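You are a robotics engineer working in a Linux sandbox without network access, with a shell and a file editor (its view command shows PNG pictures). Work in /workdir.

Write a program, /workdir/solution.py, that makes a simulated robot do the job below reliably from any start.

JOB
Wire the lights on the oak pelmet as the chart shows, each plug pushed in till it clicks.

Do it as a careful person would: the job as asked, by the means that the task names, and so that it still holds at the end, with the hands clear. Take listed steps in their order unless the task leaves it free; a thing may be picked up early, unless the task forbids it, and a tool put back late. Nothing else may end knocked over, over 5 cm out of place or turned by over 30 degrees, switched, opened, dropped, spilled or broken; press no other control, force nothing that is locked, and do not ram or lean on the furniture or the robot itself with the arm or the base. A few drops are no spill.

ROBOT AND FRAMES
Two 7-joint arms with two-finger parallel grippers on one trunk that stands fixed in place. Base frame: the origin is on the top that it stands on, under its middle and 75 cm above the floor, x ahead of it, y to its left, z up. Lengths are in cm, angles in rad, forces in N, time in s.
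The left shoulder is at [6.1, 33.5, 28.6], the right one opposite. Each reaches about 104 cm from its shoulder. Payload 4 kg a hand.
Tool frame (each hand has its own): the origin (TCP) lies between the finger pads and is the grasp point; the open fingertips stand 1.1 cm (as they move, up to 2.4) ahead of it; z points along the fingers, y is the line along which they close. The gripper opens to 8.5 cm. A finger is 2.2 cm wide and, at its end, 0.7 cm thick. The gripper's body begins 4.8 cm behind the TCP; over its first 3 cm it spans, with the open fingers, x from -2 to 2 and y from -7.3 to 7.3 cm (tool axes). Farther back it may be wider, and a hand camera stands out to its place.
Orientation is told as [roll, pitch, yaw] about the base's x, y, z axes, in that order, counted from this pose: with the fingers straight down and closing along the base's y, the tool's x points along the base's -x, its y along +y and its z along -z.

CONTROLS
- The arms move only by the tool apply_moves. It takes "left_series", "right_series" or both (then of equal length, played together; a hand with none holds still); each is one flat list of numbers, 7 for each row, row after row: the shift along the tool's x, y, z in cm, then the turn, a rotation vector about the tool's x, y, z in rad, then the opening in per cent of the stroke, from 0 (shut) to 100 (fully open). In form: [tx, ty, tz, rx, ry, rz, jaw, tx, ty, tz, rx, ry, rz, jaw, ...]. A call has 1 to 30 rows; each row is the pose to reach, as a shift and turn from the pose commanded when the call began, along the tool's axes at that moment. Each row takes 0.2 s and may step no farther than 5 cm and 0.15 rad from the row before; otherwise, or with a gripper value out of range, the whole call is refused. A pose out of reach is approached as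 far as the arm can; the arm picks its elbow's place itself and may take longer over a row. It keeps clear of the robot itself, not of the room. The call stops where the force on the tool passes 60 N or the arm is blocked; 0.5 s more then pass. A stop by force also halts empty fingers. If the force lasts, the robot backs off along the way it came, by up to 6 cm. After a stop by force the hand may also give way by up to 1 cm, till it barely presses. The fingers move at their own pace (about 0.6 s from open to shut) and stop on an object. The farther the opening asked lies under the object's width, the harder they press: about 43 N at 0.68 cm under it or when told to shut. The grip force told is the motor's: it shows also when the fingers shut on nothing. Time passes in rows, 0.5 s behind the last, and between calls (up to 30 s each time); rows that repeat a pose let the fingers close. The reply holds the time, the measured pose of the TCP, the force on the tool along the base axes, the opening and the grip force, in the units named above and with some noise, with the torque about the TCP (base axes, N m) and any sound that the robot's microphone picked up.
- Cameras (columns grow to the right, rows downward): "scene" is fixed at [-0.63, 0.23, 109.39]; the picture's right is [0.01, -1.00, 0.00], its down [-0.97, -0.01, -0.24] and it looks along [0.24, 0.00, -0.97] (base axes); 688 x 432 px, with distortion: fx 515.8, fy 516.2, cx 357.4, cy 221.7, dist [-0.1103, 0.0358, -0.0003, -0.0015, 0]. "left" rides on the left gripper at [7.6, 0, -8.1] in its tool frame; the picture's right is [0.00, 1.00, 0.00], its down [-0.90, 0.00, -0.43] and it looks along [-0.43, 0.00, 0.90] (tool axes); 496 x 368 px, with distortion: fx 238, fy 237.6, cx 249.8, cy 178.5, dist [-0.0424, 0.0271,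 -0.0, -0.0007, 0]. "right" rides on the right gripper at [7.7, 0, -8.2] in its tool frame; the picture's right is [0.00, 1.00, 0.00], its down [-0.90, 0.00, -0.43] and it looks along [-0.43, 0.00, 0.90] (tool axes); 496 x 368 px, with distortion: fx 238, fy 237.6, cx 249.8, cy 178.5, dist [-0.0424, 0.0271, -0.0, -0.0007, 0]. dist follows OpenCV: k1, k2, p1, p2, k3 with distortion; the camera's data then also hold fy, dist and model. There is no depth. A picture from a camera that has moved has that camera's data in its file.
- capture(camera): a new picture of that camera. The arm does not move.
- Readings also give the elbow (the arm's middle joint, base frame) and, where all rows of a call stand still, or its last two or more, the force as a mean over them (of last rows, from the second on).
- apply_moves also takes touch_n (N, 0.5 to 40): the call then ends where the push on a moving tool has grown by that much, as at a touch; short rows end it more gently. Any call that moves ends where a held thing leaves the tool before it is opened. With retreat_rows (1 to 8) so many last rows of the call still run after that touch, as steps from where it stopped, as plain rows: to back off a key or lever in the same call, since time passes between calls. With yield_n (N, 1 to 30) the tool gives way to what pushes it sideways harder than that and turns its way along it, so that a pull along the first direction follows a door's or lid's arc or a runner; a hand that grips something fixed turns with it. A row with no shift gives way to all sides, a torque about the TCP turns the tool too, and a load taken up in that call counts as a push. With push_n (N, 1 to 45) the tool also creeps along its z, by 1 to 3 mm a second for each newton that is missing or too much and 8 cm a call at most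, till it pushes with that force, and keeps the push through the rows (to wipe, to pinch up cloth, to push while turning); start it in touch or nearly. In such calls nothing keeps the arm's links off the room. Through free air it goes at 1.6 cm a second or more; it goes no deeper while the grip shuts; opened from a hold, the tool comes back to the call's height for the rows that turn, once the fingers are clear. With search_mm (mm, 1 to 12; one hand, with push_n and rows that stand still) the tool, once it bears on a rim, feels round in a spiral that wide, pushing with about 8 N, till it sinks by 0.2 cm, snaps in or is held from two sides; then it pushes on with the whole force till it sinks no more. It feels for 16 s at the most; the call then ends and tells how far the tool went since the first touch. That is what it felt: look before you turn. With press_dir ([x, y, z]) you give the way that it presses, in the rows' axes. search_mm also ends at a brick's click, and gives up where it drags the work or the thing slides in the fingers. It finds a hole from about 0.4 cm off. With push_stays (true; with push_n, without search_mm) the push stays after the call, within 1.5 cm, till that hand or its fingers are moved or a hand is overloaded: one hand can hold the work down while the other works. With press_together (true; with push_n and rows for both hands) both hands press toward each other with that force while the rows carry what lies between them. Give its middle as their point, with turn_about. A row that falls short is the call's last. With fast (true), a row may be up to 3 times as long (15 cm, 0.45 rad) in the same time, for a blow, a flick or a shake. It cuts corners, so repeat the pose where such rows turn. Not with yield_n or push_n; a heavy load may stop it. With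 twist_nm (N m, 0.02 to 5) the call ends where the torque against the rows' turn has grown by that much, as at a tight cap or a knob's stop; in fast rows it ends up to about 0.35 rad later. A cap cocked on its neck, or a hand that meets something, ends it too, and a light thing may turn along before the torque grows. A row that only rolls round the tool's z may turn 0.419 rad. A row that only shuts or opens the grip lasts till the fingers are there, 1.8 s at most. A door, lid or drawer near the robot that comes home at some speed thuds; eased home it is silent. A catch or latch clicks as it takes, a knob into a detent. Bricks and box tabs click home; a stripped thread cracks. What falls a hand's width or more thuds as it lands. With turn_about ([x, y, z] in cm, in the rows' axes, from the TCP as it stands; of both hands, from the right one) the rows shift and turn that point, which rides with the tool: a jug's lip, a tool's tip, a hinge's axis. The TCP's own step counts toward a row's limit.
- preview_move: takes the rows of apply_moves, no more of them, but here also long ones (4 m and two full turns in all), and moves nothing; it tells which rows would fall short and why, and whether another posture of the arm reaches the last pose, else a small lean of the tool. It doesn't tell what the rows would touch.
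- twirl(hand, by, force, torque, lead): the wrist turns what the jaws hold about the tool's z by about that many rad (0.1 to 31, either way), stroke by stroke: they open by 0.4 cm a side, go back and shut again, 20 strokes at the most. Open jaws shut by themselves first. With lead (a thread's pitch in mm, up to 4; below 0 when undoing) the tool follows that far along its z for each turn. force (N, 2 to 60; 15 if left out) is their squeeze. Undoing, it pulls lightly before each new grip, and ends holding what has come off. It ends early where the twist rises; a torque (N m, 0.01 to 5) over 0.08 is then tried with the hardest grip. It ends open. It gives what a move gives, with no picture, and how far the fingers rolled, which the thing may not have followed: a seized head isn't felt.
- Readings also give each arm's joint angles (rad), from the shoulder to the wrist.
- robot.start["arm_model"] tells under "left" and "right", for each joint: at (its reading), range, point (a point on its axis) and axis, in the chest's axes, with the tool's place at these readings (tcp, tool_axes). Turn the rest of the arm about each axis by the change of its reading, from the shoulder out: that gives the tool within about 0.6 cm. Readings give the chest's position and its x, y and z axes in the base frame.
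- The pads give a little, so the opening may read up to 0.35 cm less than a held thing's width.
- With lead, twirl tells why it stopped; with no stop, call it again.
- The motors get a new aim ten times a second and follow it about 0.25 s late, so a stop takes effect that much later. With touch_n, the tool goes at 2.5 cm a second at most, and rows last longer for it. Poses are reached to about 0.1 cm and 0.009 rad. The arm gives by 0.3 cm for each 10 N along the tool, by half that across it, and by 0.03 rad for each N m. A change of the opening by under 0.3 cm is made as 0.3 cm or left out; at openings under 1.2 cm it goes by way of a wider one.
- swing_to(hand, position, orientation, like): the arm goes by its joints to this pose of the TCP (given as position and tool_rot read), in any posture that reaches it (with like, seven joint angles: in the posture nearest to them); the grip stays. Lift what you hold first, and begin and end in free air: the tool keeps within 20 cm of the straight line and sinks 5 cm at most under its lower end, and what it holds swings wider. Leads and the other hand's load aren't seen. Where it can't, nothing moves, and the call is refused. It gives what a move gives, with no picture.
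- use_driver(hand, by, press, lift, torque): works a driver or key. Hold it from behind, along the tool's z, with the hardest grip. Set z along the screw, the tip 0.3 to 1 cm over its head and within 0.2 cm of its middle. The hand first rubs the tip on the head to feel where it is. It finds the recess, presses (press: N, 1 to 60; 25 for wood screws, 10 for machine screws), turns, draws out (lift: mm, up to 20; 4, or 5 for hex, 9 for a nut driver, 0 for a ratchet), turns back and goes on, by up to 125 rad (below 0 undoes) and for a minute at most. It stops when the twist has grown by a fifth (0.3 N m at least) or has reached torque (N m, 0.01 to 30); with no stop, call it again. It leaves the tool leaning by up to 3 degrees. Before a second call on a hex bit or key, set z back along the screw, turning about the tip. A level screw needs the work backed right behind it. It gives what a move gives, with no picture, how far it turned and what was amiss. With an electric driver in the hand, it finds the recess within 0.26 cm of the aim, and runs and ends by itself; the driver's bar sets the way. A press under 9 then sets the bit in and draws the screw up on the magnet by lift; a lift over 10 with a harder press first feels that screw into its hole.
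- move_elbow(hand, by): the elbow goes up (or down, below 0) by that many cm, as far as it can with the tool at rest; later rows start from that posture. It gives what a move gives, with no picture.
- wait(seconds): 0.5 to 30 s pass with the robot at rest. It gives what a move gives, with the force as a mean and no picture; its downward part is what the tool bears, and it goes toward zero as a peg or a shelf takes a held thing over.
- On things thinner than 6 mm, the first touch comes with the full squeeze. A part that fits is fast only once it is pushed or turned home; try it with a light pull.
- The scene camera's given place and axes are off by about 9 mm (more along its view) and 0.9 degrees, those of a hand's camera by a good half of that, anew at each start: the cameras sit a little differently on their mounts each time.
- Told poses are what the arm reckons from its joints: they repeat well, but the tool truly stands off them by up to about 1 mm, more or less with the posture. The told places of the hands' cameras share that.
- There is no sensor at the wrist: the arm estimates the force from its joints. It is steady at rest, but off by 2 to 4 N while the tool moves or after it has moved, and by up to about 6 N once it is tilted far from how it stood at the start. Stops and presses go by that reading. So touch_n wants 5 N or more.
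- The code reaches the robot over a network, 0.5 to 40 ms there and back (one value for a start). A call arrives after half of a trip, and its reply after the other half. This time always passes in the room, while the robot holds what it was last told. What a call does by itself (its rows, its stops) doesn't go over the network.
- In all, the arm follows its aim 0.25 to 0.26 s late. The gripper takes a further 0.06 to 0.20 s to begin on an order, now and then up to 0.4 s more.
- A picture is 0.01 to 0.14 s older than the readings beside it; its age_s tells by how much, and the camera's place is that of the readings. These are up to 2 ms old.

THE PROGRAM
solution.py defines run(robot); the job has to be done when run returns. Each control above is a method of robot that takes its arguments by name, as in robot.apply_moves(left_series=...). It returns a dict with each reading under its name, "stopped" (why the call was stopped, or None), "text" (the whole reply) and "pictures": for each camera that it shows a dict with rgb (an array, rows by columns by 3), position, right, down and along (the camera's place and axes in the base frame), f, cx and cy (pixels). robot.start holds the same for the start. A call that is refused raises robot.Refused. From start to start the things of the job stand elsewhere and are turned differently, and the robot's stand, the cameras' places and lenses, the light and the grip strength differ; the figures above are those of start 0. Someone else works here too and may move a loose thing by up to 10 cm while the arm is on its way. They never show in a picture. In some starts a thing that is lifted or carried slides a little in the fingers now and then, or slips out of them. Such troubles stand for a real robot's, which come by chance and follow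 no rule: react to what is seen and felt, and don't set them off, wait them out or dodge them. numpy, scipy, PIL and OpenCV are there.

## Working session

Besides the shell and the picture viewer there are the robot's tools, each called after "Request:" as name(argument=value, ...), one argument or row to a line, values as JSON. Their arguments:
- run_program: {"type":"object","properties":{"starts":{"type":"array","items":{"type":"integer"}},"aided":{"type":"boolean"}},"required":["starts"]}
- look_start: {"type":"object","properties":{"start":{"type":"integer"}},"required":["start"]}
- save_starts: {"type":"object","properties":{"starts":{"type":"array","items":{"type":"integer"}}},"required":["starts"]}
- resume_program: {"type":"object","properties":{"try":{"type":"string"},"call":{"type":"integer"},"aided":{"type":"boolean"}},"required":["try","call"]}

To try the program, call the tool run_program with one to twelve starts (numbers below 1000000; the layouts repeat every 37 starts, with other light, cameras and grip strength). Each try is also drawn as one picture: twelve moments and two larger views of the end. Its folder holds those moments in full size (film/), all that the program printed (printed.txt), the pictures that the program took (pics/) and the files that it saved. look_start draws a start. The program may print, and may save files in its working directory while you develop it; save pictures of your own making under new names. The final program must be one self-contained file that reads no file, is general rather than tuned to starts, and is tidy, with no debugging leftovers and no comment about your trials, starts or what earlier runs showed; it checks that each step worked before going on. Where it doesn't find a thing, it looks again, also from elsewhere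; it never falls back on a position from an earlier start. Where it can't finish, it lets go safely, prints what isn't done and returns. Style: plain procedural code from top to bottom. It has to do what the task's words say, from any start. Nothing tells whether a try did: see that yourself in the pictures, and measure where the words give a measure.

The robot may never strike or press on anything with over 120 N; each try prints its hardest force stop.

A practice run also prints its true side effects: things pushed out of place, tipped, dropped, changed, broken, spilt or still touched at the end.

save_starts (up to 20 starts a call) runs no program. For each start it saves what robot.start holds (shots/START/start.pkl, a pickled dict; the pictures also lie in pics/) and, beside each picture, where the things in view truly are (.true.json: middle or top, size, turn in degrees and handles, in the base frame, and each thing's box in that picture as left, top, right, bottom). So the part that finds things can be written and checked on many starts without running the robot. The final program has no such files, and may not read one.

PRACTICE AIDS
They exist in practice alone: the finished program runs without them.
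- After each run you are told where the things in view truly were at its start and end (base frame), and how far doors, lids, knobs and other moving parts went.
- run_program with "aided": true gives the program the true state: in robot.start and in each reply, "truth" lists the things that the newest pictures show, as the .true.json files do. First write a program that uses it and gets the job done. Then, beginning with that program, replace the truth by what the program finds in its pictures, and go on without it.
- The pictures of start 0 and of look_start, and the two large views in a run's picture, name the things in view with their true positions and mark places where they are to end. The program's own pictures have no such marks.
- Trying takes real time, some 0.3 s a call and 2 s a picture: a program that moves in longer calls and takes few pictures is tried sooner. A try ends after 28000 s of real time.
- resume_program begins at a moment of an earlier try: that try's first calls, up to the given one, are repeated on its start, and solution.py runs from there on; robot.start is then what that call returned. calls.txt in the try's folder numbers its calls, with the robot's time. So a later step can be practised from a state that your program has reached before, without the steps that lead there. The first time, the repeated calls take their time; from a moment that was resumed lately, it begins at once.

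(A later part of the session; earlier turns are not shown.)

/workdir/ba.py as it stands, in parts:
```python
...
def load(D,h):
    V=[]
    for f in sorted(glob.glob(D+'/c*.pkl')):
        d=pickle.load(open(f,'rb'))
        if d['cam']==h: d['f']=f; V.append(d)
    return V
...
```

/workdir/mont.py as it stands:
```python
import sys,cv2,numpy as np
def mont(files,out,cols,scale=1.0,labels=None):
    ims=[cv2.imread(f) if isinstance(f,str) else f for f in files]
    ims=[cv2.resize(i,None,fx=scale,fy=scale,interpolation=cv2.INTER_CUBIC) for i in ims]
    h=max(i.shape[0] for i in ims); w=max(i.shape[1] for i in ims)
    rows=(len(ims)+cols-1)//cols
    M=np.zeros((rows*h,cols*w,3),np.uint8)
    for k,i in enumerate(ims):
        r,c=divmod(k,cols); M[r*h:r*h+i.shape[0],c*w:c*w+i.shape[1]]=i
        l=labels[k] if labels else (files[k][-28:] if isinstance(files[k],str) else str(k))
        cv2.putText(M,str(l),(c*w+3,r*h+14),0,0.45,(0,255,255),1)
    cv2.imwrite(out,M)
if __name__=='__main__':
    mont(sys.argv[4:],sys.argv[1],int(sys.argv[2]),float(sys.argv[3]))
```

```bash
cd /workdir; cat > sh2.py <<'E'
import sys,glob,pickle,cv2,re
from mont import mont
D=glob.glob(f'runs/{sys.argv[1]}*')[0]; tags=sys.argv[2].split(',')
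crop=[int(a) for a in sys.argv[3].split(',')]; sc=float(sys.argv[4]); cols=int(sys.argv[5])
L=[l.split()[1:4] for l in open(D+'/printed.txt') if l.strip().startswith('PIC')]
L=[l for l in L if l[1] in tags]
ims=[pickle.load(open(f'{D}/c{int(l[0]):03d}.pkl','rb'))['pic']['rgb'][::-1,::-1,::-1][crop[1]:crop[1]+crop[3],crop[0]:crop[0]+crop[2]].copy() for l in L]
mont(ims,sys.argv[6] if len(sys.argv)>6 else 'v/a.png',cols,sc,[' '.join(l) for l in L])
E
python3 sh2.py 007_start0 survey,hover,pre 0,0,496,368 0.66 6 v/a.png; python3 sh2.py 007_start1 survey,hover,pre 0,0,496,368 0.66 6 v/b.png; grep -B8 -A2 -E 'blocked|passed its' runs/007_start1/printed.txt | grep move | cut -c1-200
```

```text
move [27.99 24.97  6.85]  left -> [28.0, 25.0, 6.8] [0.0, 0.054, 0.038] F [0.5, 1.9, 0.9] T [-0.43, 0.17, -0.33] gap 3.04 0.0 t 142.7 None
move [27.99 24.97  4.85]  left -> [28.02, 24.96, 4.77] [0.0, 0.056, 0.039] F [0.5, 1.8, 1.4] T [-0.29, 0.03, -0.01] gap 3.04 0.1 t 143.4 None
move [27.99 24.97  2.59]  left -> [28.0, 25.0, 2.5] [0.0, 0.056, 0.037] F [0.5, 0.7, 1.5] T [-0.23, 0.02, -0.01] gap 3.04 0.1 t 144.3 None
move [27.99 24.97  2.59]  left -> [28.01, 25.0, 2.51] [0.0, 0.056, 0.037] F [0.6, 1.0, 1.9] T [-0.21, 0.02, -0.02] gap 1.4 40.3 t 145.5 None
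move [27.99 24.97  7.85]  left -> [28.04, 24.96, 7.8] [0.0, 0.052, 0.037] F [0.5, 1.1, -2.7] T [-0.57, -0.06, -0.04] gap 1.4 40.4 t 146.4 None
move [29.29 12.5   7.85]  left -> [28.48, 19.55, 7.36] [0.183, 0.086, 0.042] F [2.8, 16.7, -8.0] T [-0.28, 0.08, 0.06] gap 1.4 40.5 t 148.4 stopped in row 6 (left hand): the arm was blocked; the comma
move [30.29 12.5   5.04]  left -> [29.52, 18.37, 5.73] [0.349, 0.106, 0.071] F [-0.4, 16.1, -3.4] T [-0.21, 0.08, 0.26] gap 1.4 41.1 t 149.8 stopped in row 2 (left hand): the arm was blocked; the comm
move [28.7  19.85  6.85]  left -> [28.81, 19.02, 6.83] [-0.012, 0.002, -0.059] F [-0.1, 0.7, 1.3] T [-0.13, -0.07, -0.17] gap 3.01 0.0 t 157.1 None
move [28.7  19.85  4.85]  left -> [28.81, 19.02, 4.79] [-0.012, 0.002, -0.059] F [1.0, 1.7, 1.9] T [-0.38, 0.14, 0.01] gap 3.01 0.0 t 157.8 None
move [28.7  19.85  2.55]  left -> [28.96, 18.87, 3.47] [-0.023, -0.009, -0.061] F [-0.5, 2.1, 32.8] T [-0.46, 0.13, -0.28] gap 3.2 7.0 t 158.7 None
move [28.7  19.85  2.55]  left -> [28.93, 19.22, 3.67] [-0.007, -0.012, -0.061] F [0.7, 1.5, 2.4] T [-0.17, 0.1, -0.22] gap 0.0 0.2 t 159.6 stopped in row 1 (left hand): the force on the tool passed i
```

View /workdir/v/a.png

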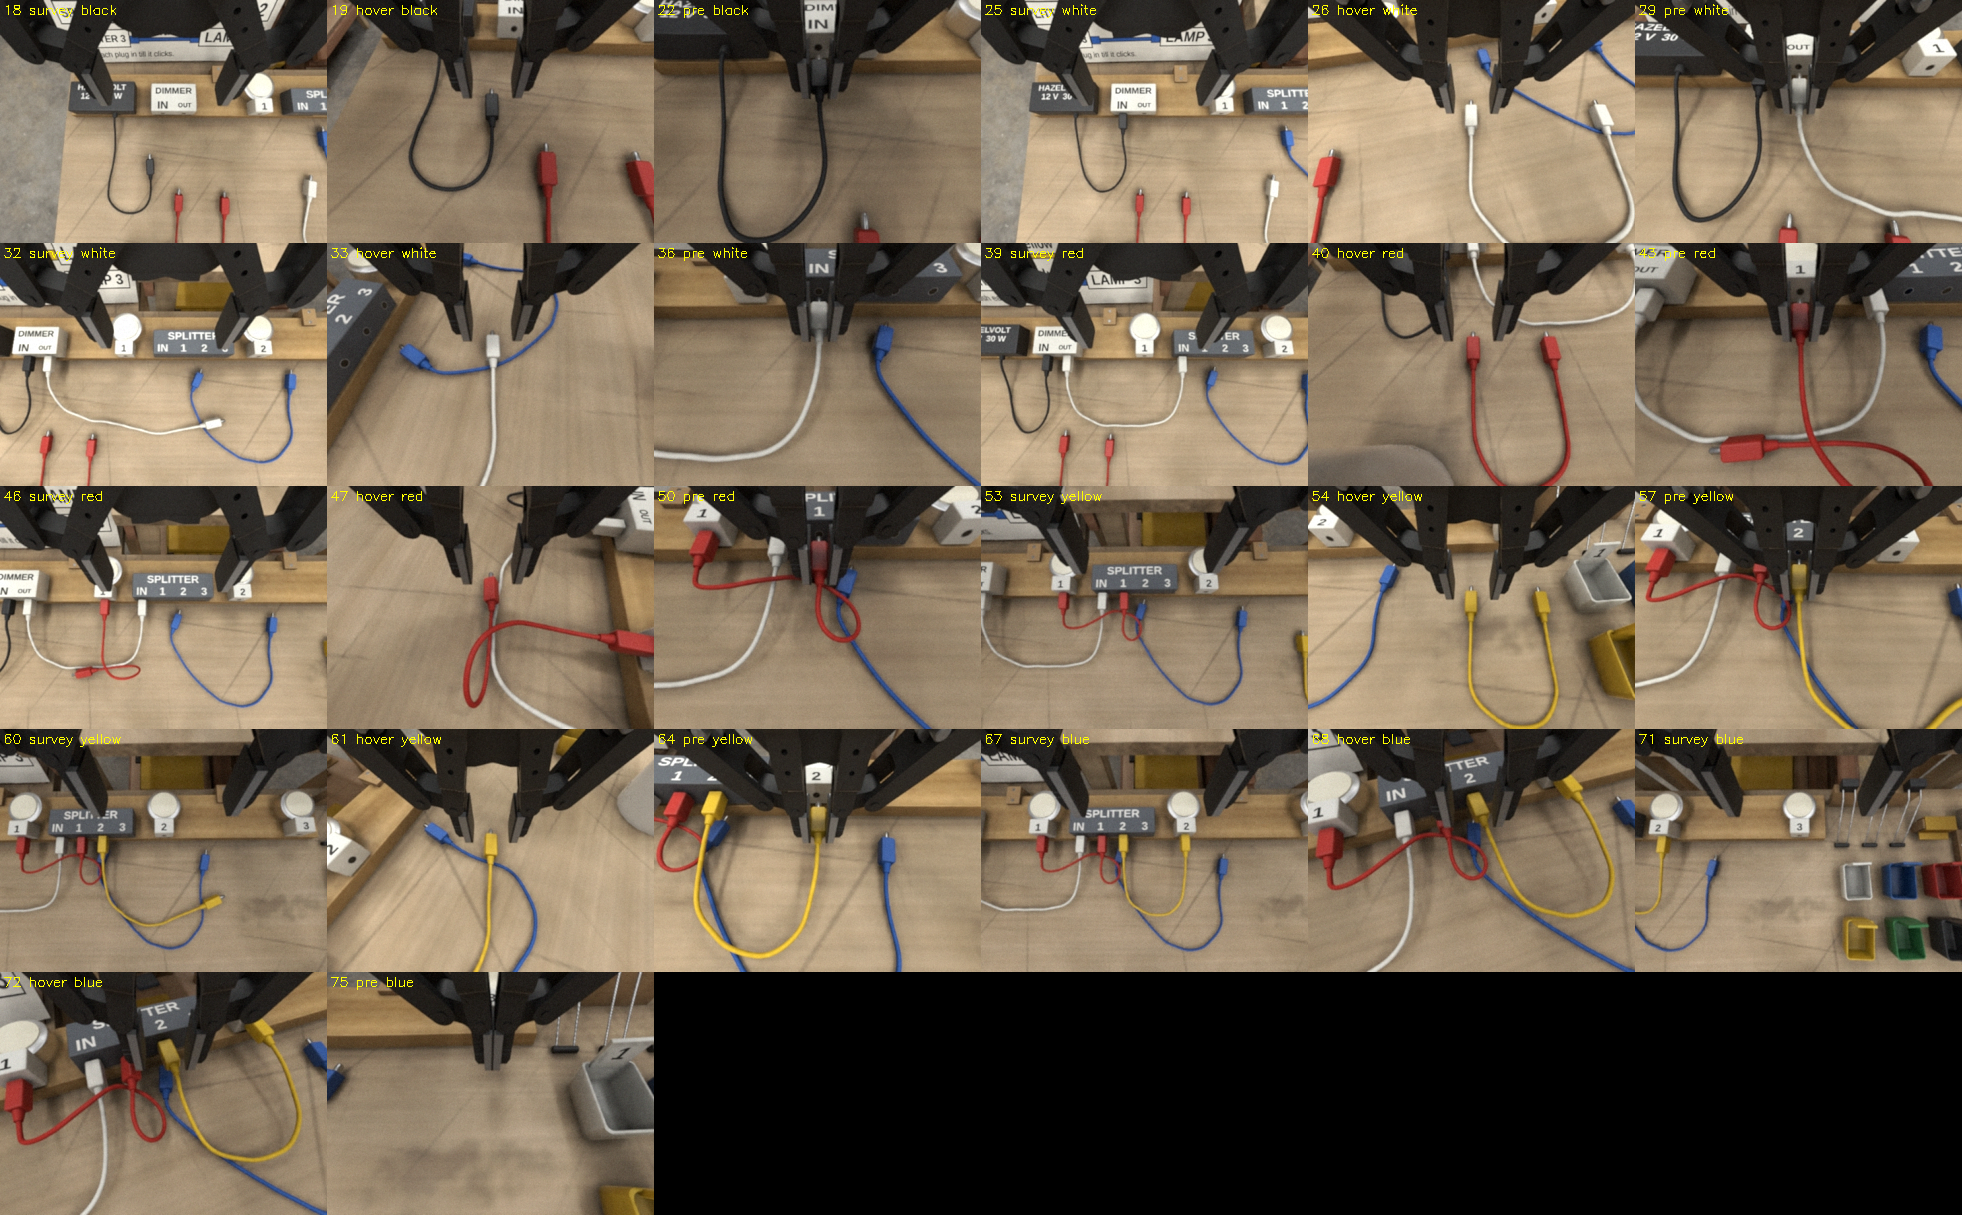

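View /workdir/v/b.png

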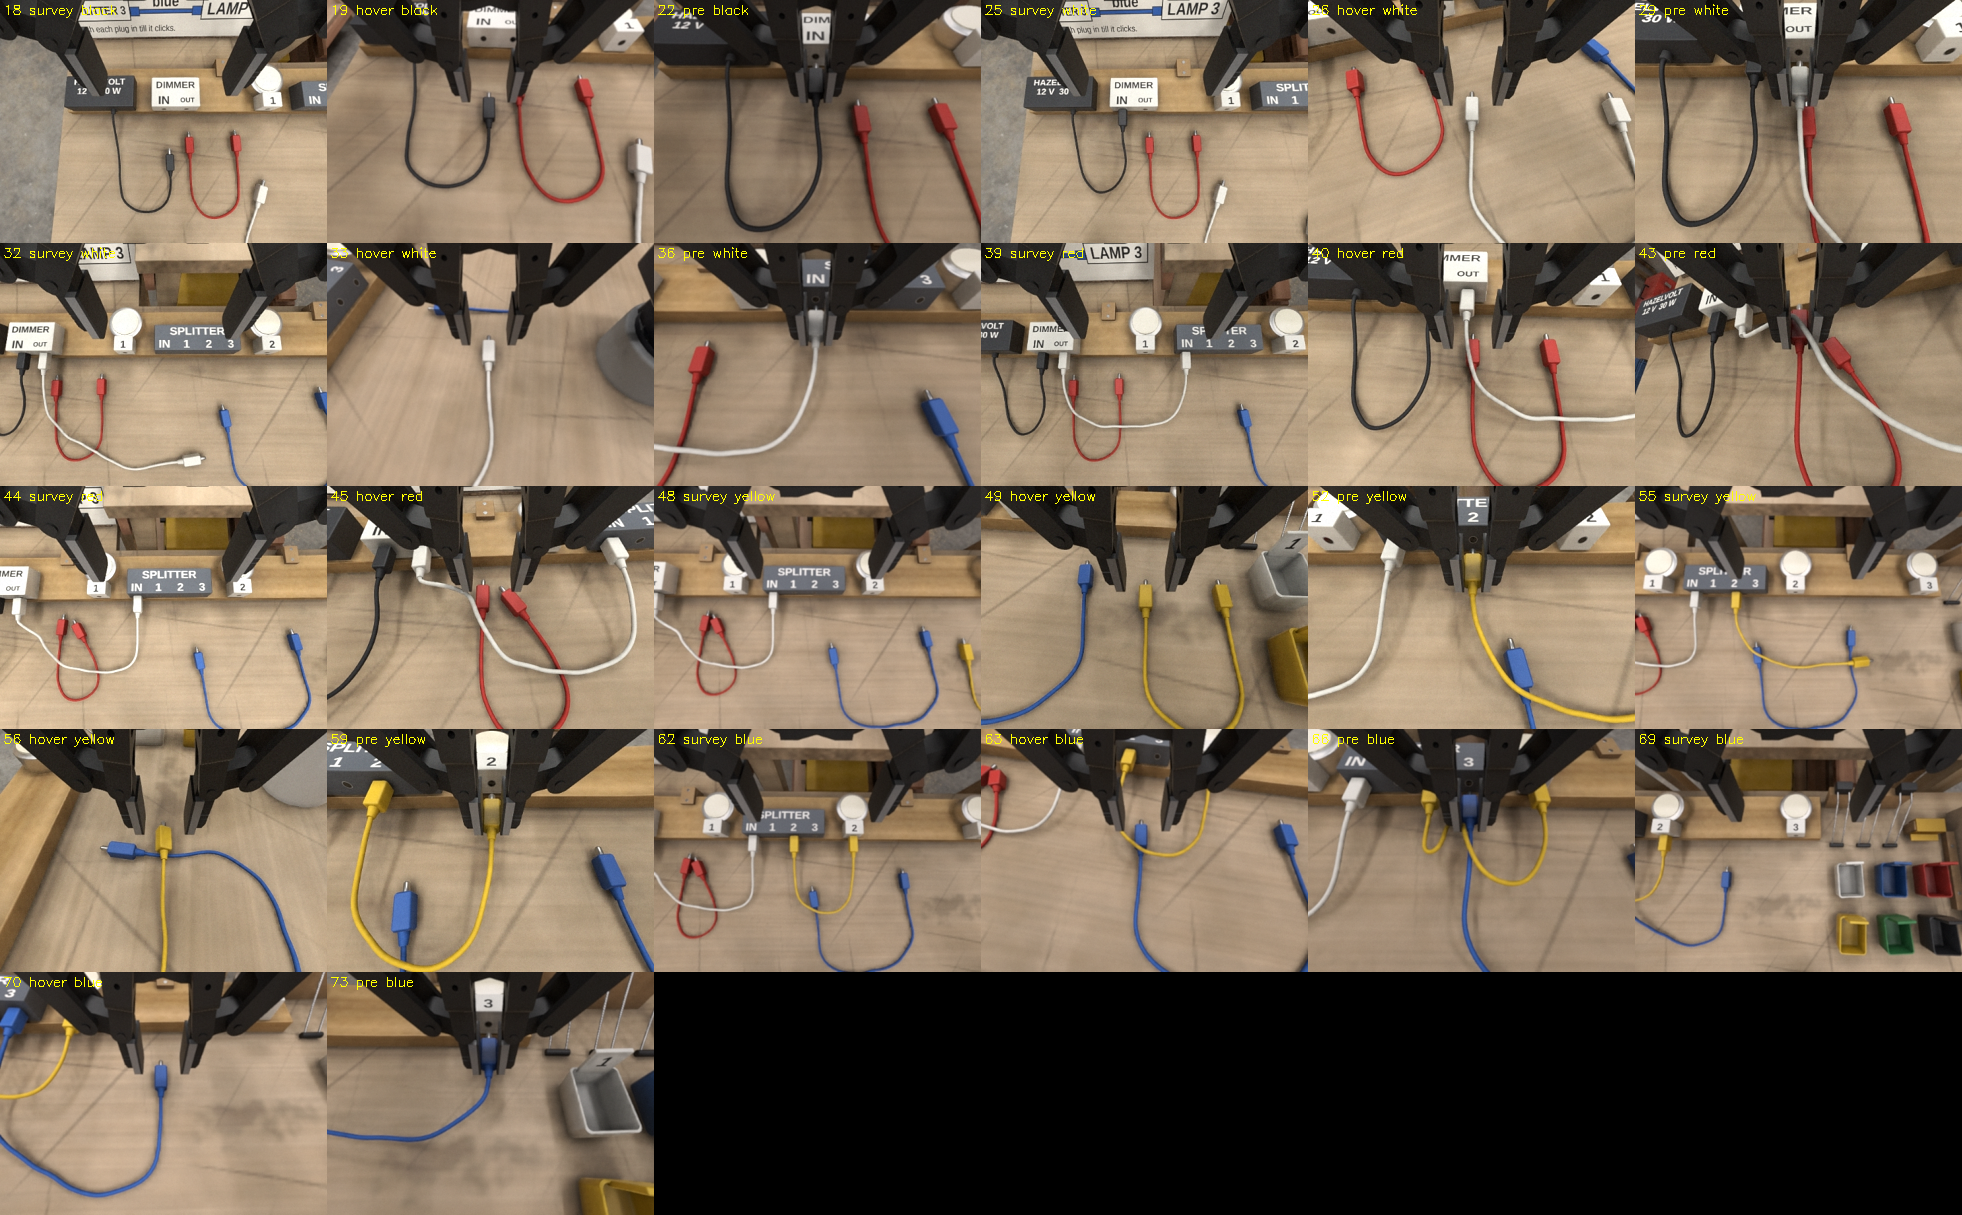

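```bash
cd /workdir; python3 - <<'E'
import pickle,cv2,glob
from mont import mont
D='runs/007_start2'
L=[l.split()[1:4] for l in open(D+'/printed.txt') if l.strip().startswith('PIC')]
L=[l for l in L if l[1] in ('survey','hover','down','grip') and l[2] in('yellow','blue')][4:14]
ims=[pickle.load(open(f'{D}/c{int(l[0]):03d}.pkl','rb'))['pic']['rgb'][::-1,::-1,::-1].copy() for l in L]
f=sorted(glob.glob(D+'/film/*'))
ims+=[cv2.resize(cv2.imread(x),(496,368)) for x in f[-2:]]
mont(ims,'v/a.png',4,0.8,[' '.join(l) for l in L]+['',''])
E
grep -A9 'PLAN yellow 1' runs/007_start2/printed.txt | cut -c1-190
```

```text
PLAN yellow 1 [ 33.27480747 -13.45259418] -0.8028514559173914 0.0 right 0.0
move [ 33.27 -13.45  11.85]  right -> [33.29, -13.43, 11.76] [-0.002, 0.0, -0.803] F [0.4, 1.3, 1.1] T [-0.27, 0.05, -0.08] gap 3.08 0.0 t 193.9 None
move [ 33.27 -13.45   6.85]  right -> [33.32, -13.42, 6.9] [0.0, 0.0, -0.801] F [-1.7, 0.9, 1.3] T [-0.17, -0.31, 0.01] gap 3.08 0.1 t 195.6 None
   PIC 61 hover yellow [([38.1, 4.3, 3.1], -90.0, 90), ([33.9, -14.1, 0.7], -136.0, 90)]
move [ 33.27 -13.45   4.85]  right -> [33.26, -13.42, 4.9] [-0.002, 0.0, -0.801] F [-2.5, 1.4, 0.6] T [-0.06, -0.52, -0.04] gap 3.08 0.1 t 196.4 None
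move [ 33.27 -13.45   2.55]  right -> [33.79, -12.97, 3.34] [0.023, 0.0, -0.801] F [4.1, 3.1, 17.1] T [0.16, -0.42, -0.16] gap 3.39 4.6 t 197.3 None
   PIC 62 down yellow [([38.1, 4.3, 3.1], -90.0, 90), ([33.9, -14.1, 0.7], -136.0, 90)]
move [ 33.27 -13.45   2.55]  right -> [33.57, -13.16, 3.67] [0.013, -0.002, -0.798] F [-2.1, 1.5, 25.8] T [-0.12, -0.44, 0.09] gap 0.0 16.0 t 198.5 None
   PIC 63 grip yellow [([38.1, 4.3, 3.1], -90.0, 90), ([34.4, -13.6, 0.6], -135.0, 90)]
BAD GRIP
```

View /workdir/v/a.png

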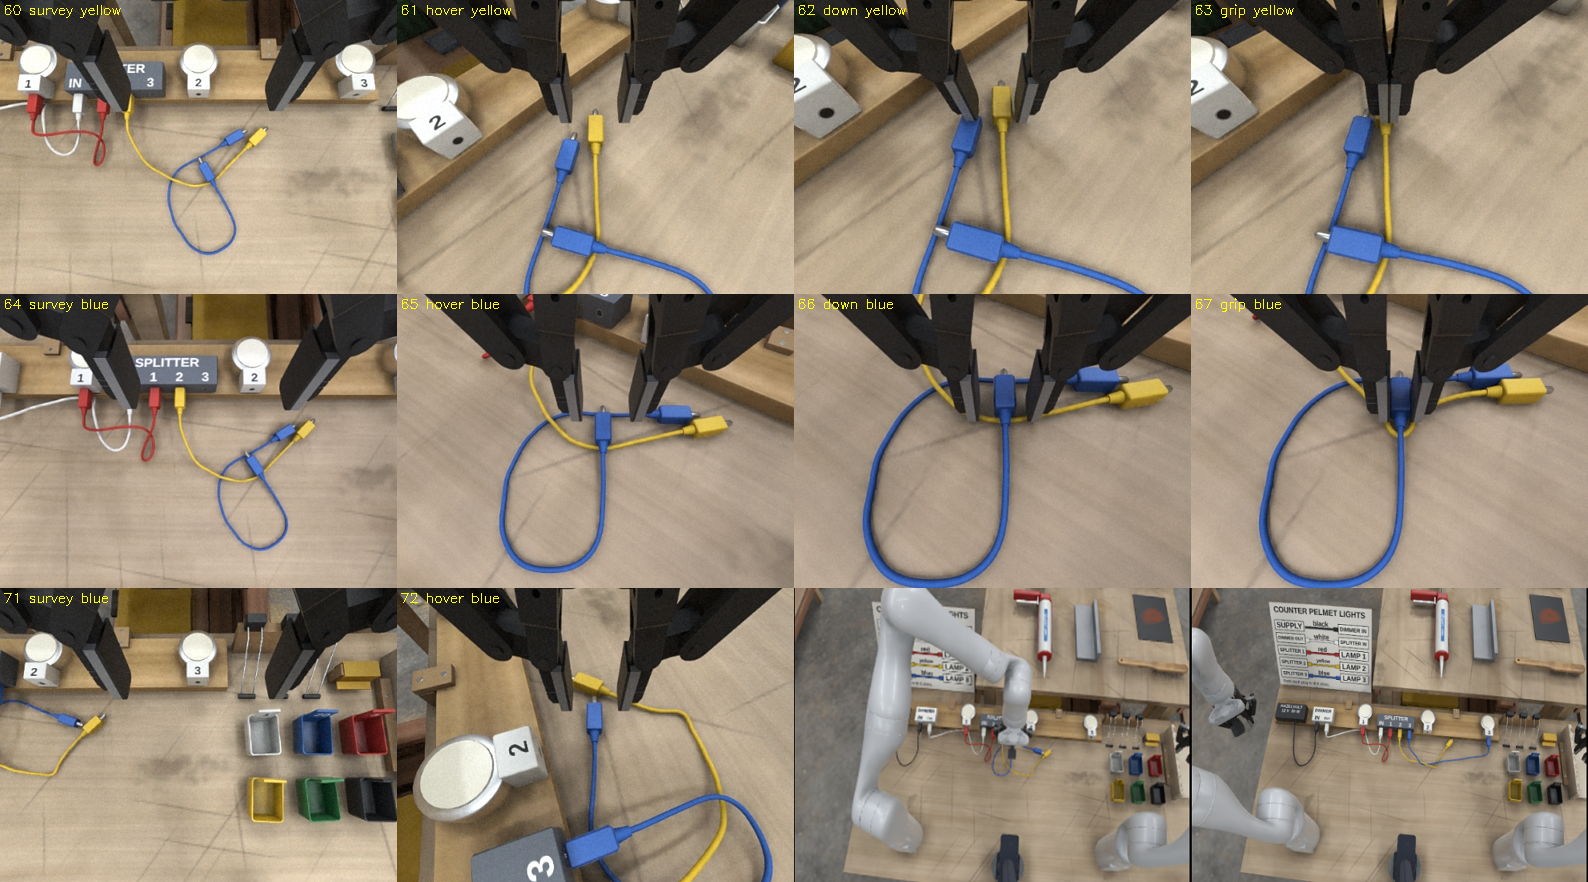

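```bash
cd /workdir; ls; ls runs; cat lib0.py; cat ex4.py
```

```text
ba.py
ba2.py
ex1.py
ex2.py
ex3.py
ex4.py
kin.py
lib0.py
mont.py
pics
rect.py
runs
sh.py
sh2.py
shots
solution.py
start0
t1.py
v
003_start0
004_start0
005_start0
006_start0
007_start0
007_start1
007_start2
import numpy as np, cv2, pickle
from scipy.spatial.transform import Rotation as Rot
R0=np.diag([-1.,1.,-1.])
def rot(roll=0,pitch=0,yaw=0): return Rot.from_euler('xyz',[roll,pitch,yaw]).as_matrix()@R0
S={}
def meas(h,r=None):
    r=r or S['last']
    return np.array(r[h+'_position']),rot(*r[h+'_tool_rot'])
def init(robot):
    S['robot']=robot; S['last']=robot.start; S['n']=0
    for h in ('left','right'):
        S[h]={'jaw':min(100,robot.start[h+'_finger_gap']/8.5*100)}
        S[h]['p'],S[h]['R']=meas(h)
def rep(h,r,tag,verbose=False):
    print(tag,h,'->',r[h+'_position'],r[h+'_tool_rot'],'F',r[h+'_contact_force'],'T',r[h+'_torque'],'gap',r[h+'_finger_gap'],r[h+'_finger_force'],'t',r['time'],r['stopped'])
    extra=[l for l in r['text'].split('\n') if not l.startswith(('left_','right_','time:','chest','left joints allow','right joints allow'))]
    if extra: print('    ##',extra,[k for k in r if not k.startswith(('left','right','chest','time','text','truth','pictures','stopped'))])
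def move(h,p=None,R=None,jaw=None,step=4.0,hold=0,**kw):
    a=S[h]; p0,Rm=a['p'],a['R']
    p=p0 if p is None else np.array(p,float); R=Rm if R is None else R
    jaw=a['jaw'] if jaw is None else jaw
    d=Rm.T@(p-p0); w=Rot.from_matrix(Rm.T@R).as_rotvec()
    n=int(max(1,np.ceil(np.linalg.norm(d)/step-1e-6),np.ceil(np.linalg.norm(w)/0.14)))
    rows=[]
    for i in list(range(1,n+1))+[n]*hold: rows+=list(d*i/n)+list(w*i/n)+[jaw]
    r=S['robot'].apply_moves(**{h+'_series':[float(x) for x in rows]},**kw)
    S['last']=r; a['jaw']=jaw; a['p'],a['R']=p,R
    if r['stopped'] or 'out of reach' in r['text'] or 'push_n' in kw: a['p'],a['R']=meas(h)
    rep(h,r,f'move {np.round(p,2)} {kw or ""}')
    return r
def rel(h,d,**kw): return move(h,S[h]['p']+d,**kw)
def cap(c,name=None):
    r=S['robot'].capture(camera=c)
    name=name or 'c%03d'%S['n']; S['n']+=1
    d={k:v for k,v in S['last'].items() if k!='pictures'}; d['pic']=r['pictures'][c]; d['cam']=c; d['truth']=r.get('truth')
    pickle.dump(d,open(f'{name}.pkl','wb'))
    return r
def plugs(r,col):
    T=r['truth']; T=T['things'] if isinstance(T,dict) else T
    return [t for t in T if t['name']==col+' plug']
def show(r,col): print('      TRUTH',[{k:v for k,v in t.items() if k not in('box','name','size')} for t in plugs(r,col)])
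SOCK={'black':[29.3],'white':[25.7,6.1],'red':[12.5,2.7],'yellow':[-0.7,-10.5],'blue':[-4.1,-32.5]}
SG={'left':1,'right':-1}
def wrap(a): return (a+np.pi)%(2*np.pi)-np.pi
def cost(h,p,pitch,yaw):
    R=rot(0,pitch,yaw); w=np.array(p)-31*R[:,2]-[6,33*SG[h],28.6]
    d=np.linalg.norm(w); rel=SG[h]*(yaw-np.arctan2(w[1],w[0]))
    if d<25.2 or d>70 or rel<-0.55 or rel>5: return 100
    return max(0,-rel)+max(0,d-50)/100
def things(r):
    T=r['truth']; return T['things'] if isinstance(T,dict) else T
def park(h):
    if S[h].get('parked'): return
    p=S[h]['p']; move(h,[p[0],p[1],max(p[2],14)])
    move(h,[33,SG[h]*30,16],rot(0,0.1,0)); move(h,[30,SG[h]*52,20],rot(0,0,SG[h]*0.6)); S[h]['parked']=True
def use(h):
    park('left' if h=='right' else 'right')
    if S[h].get('parked'): move(h,[33,SG[h]*30,16],rot(0,0.1,0))
    S[h]['parked']=False
def tcap(h,tag,col):
    r=cap(h); 
    print('   PIC',S['n']-1,tag,col,[(t['centre'],t['yaw'],t['tilt']) for t in plugs(r,col)])
    return r
def run(robot):
    init(robot)
    end=[c for t in things(robot.start) if t['name']=='black lead' for c in t['corners'] if c[2]>3][0]
    X=end[0]+0.3; Y=end[1]-37.5
    for h in SG:
        p=S[h]['p']; move(h,[X-1,p[1],22],rot()); tcap(h,'first','none')
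    park('right')
    for h,ys in (('left',(27.5,9)),('right',(1,-32.5))):
        use(h)
        for y in ys:
            for x,z,pt,yw in ((X-2.5,17,0,0),(X-3.5,8,0.05,0.4),(X-3.5,8,0.05,-0.4),(X-1,10,0.35,0)):
                if cost(h,[x,Y+y,z],pt,yw)<100: move(h,[x,Y+y,z],rot(0,pt,yw),jaw=100); tcap(h,'calib','none')
    for col,ys in SOCK.items():
        for k,y in enumerate(ys):
            y+=Y
            h='left' if y>0 else 'right'
            L=[]
            for yy in (y,y-15,y+15):
                use(h); move(h,[33,np.clip(yy,-36,36),18],rot(0,0.3,0),jaw=100)
                r=tcap(h,'survey',col)
                L+=[t for t in plugs(r,col) if t['centre'][2]<2.5 or t['centre'][0]<X-2.5]
                r=robot.capture(camera='scene'); L+=[t for t in plugs(r,col) if t['centre'][2]<2.5 or t['centre'][0]<X-2.5]
                if L: break
            if not L: print('NOT FOUND',col); continue
            t=max(L,key=lambda t:t['centre'][1])
            def target(t):
                a=wrap(np.radians(t['yaw']+90)); return np.array(t['centre'][:2])-0.9*np.array([np.cos(a),np.sin(a)]),a
            g,a=target(t)
            C=[(cost(h,[*g,2.6],pt,a)+cost(h,[X-3.5,y,5],pt,0)+3*pt+0.05*bool(S[h].get('parked')),h,pt) for h in SG for pt in np.arange(0,0.46,0.05)]
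            c,h,pt=min(C); print('PLAN',col,k,g,a,c,h,pt)
            if c>=100: continue
            use(h)
            def tcp(g,a,z): return np.array([*g,z])-1.85*rot(0,pt,a)[:,2]
            zg=0.7+1.1*np.sin(pt)*0.7
            move(h,tcp(g,a,10),rot(0,pt,a),jaw=36)
            move(h,tcp(g,a,5)); r=tcap(h,'hover',col)
            L=plugs(r,col)
            if L: g,a=target(min(L,key=lambda t:np.linalg.norm(t['centre'][:2]-g)))
            move(h,tcp(g,a,3),rot(0,pt,a))
            move(h,tcp(g,a,zg),step=1.5); tcap(h,'down',col)
            r=move(h,jaw=0); tcap(h,'grip',col)
            if abs(r[h+'_finger_gap']-1.35)>0.2: print('BAD GRIP'); move(h,jaw=36); rel(h,[0,0,12]); continue
            move(h,tcp(g,a,6))
            move(h,tcp([X-5.2,y],0,6),rot(0,pt,0),step=2.5)
            move(h,tcp([X-4.2,y],0,zg+2.45)); r=tcap(h,'pre',col)
            L=plugs(r,col); t=min(L,key=lambda t:np.linalg.norm(t['centre']-S[h]['p']))
            e=np.array(t['centre'])-[X-3.3,y,3.1]; print('INHAND',np.round(e,2),t['yaw'],t['tilt'])
            if np.abs(e).max()>1.5: print('LOST'); move(h,jaw=36); rel(h,[0,0,12]); continue
            if np.abs(e).max()>0.15: rel(h,-e)
            rel(h,[1.5,0,0],step=0.5); ok=False
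            for i in range(6):
                r=rel(h,[0.4,0,0],step=0.2)
                if 'heard' in r: ok=True; break
            tcap(h,'in',col); print('RESULT',col,k,ok)
            p=S[h]['p'].copy(); p[0]=r[h+'_position'][0]+0.1; move(h,p)
            move(h,jaw=25); rel(h,[0,0,5]); tcap(h,'after',col)
            rel(h,[0,0,5])
    park('left'); park('right')
```

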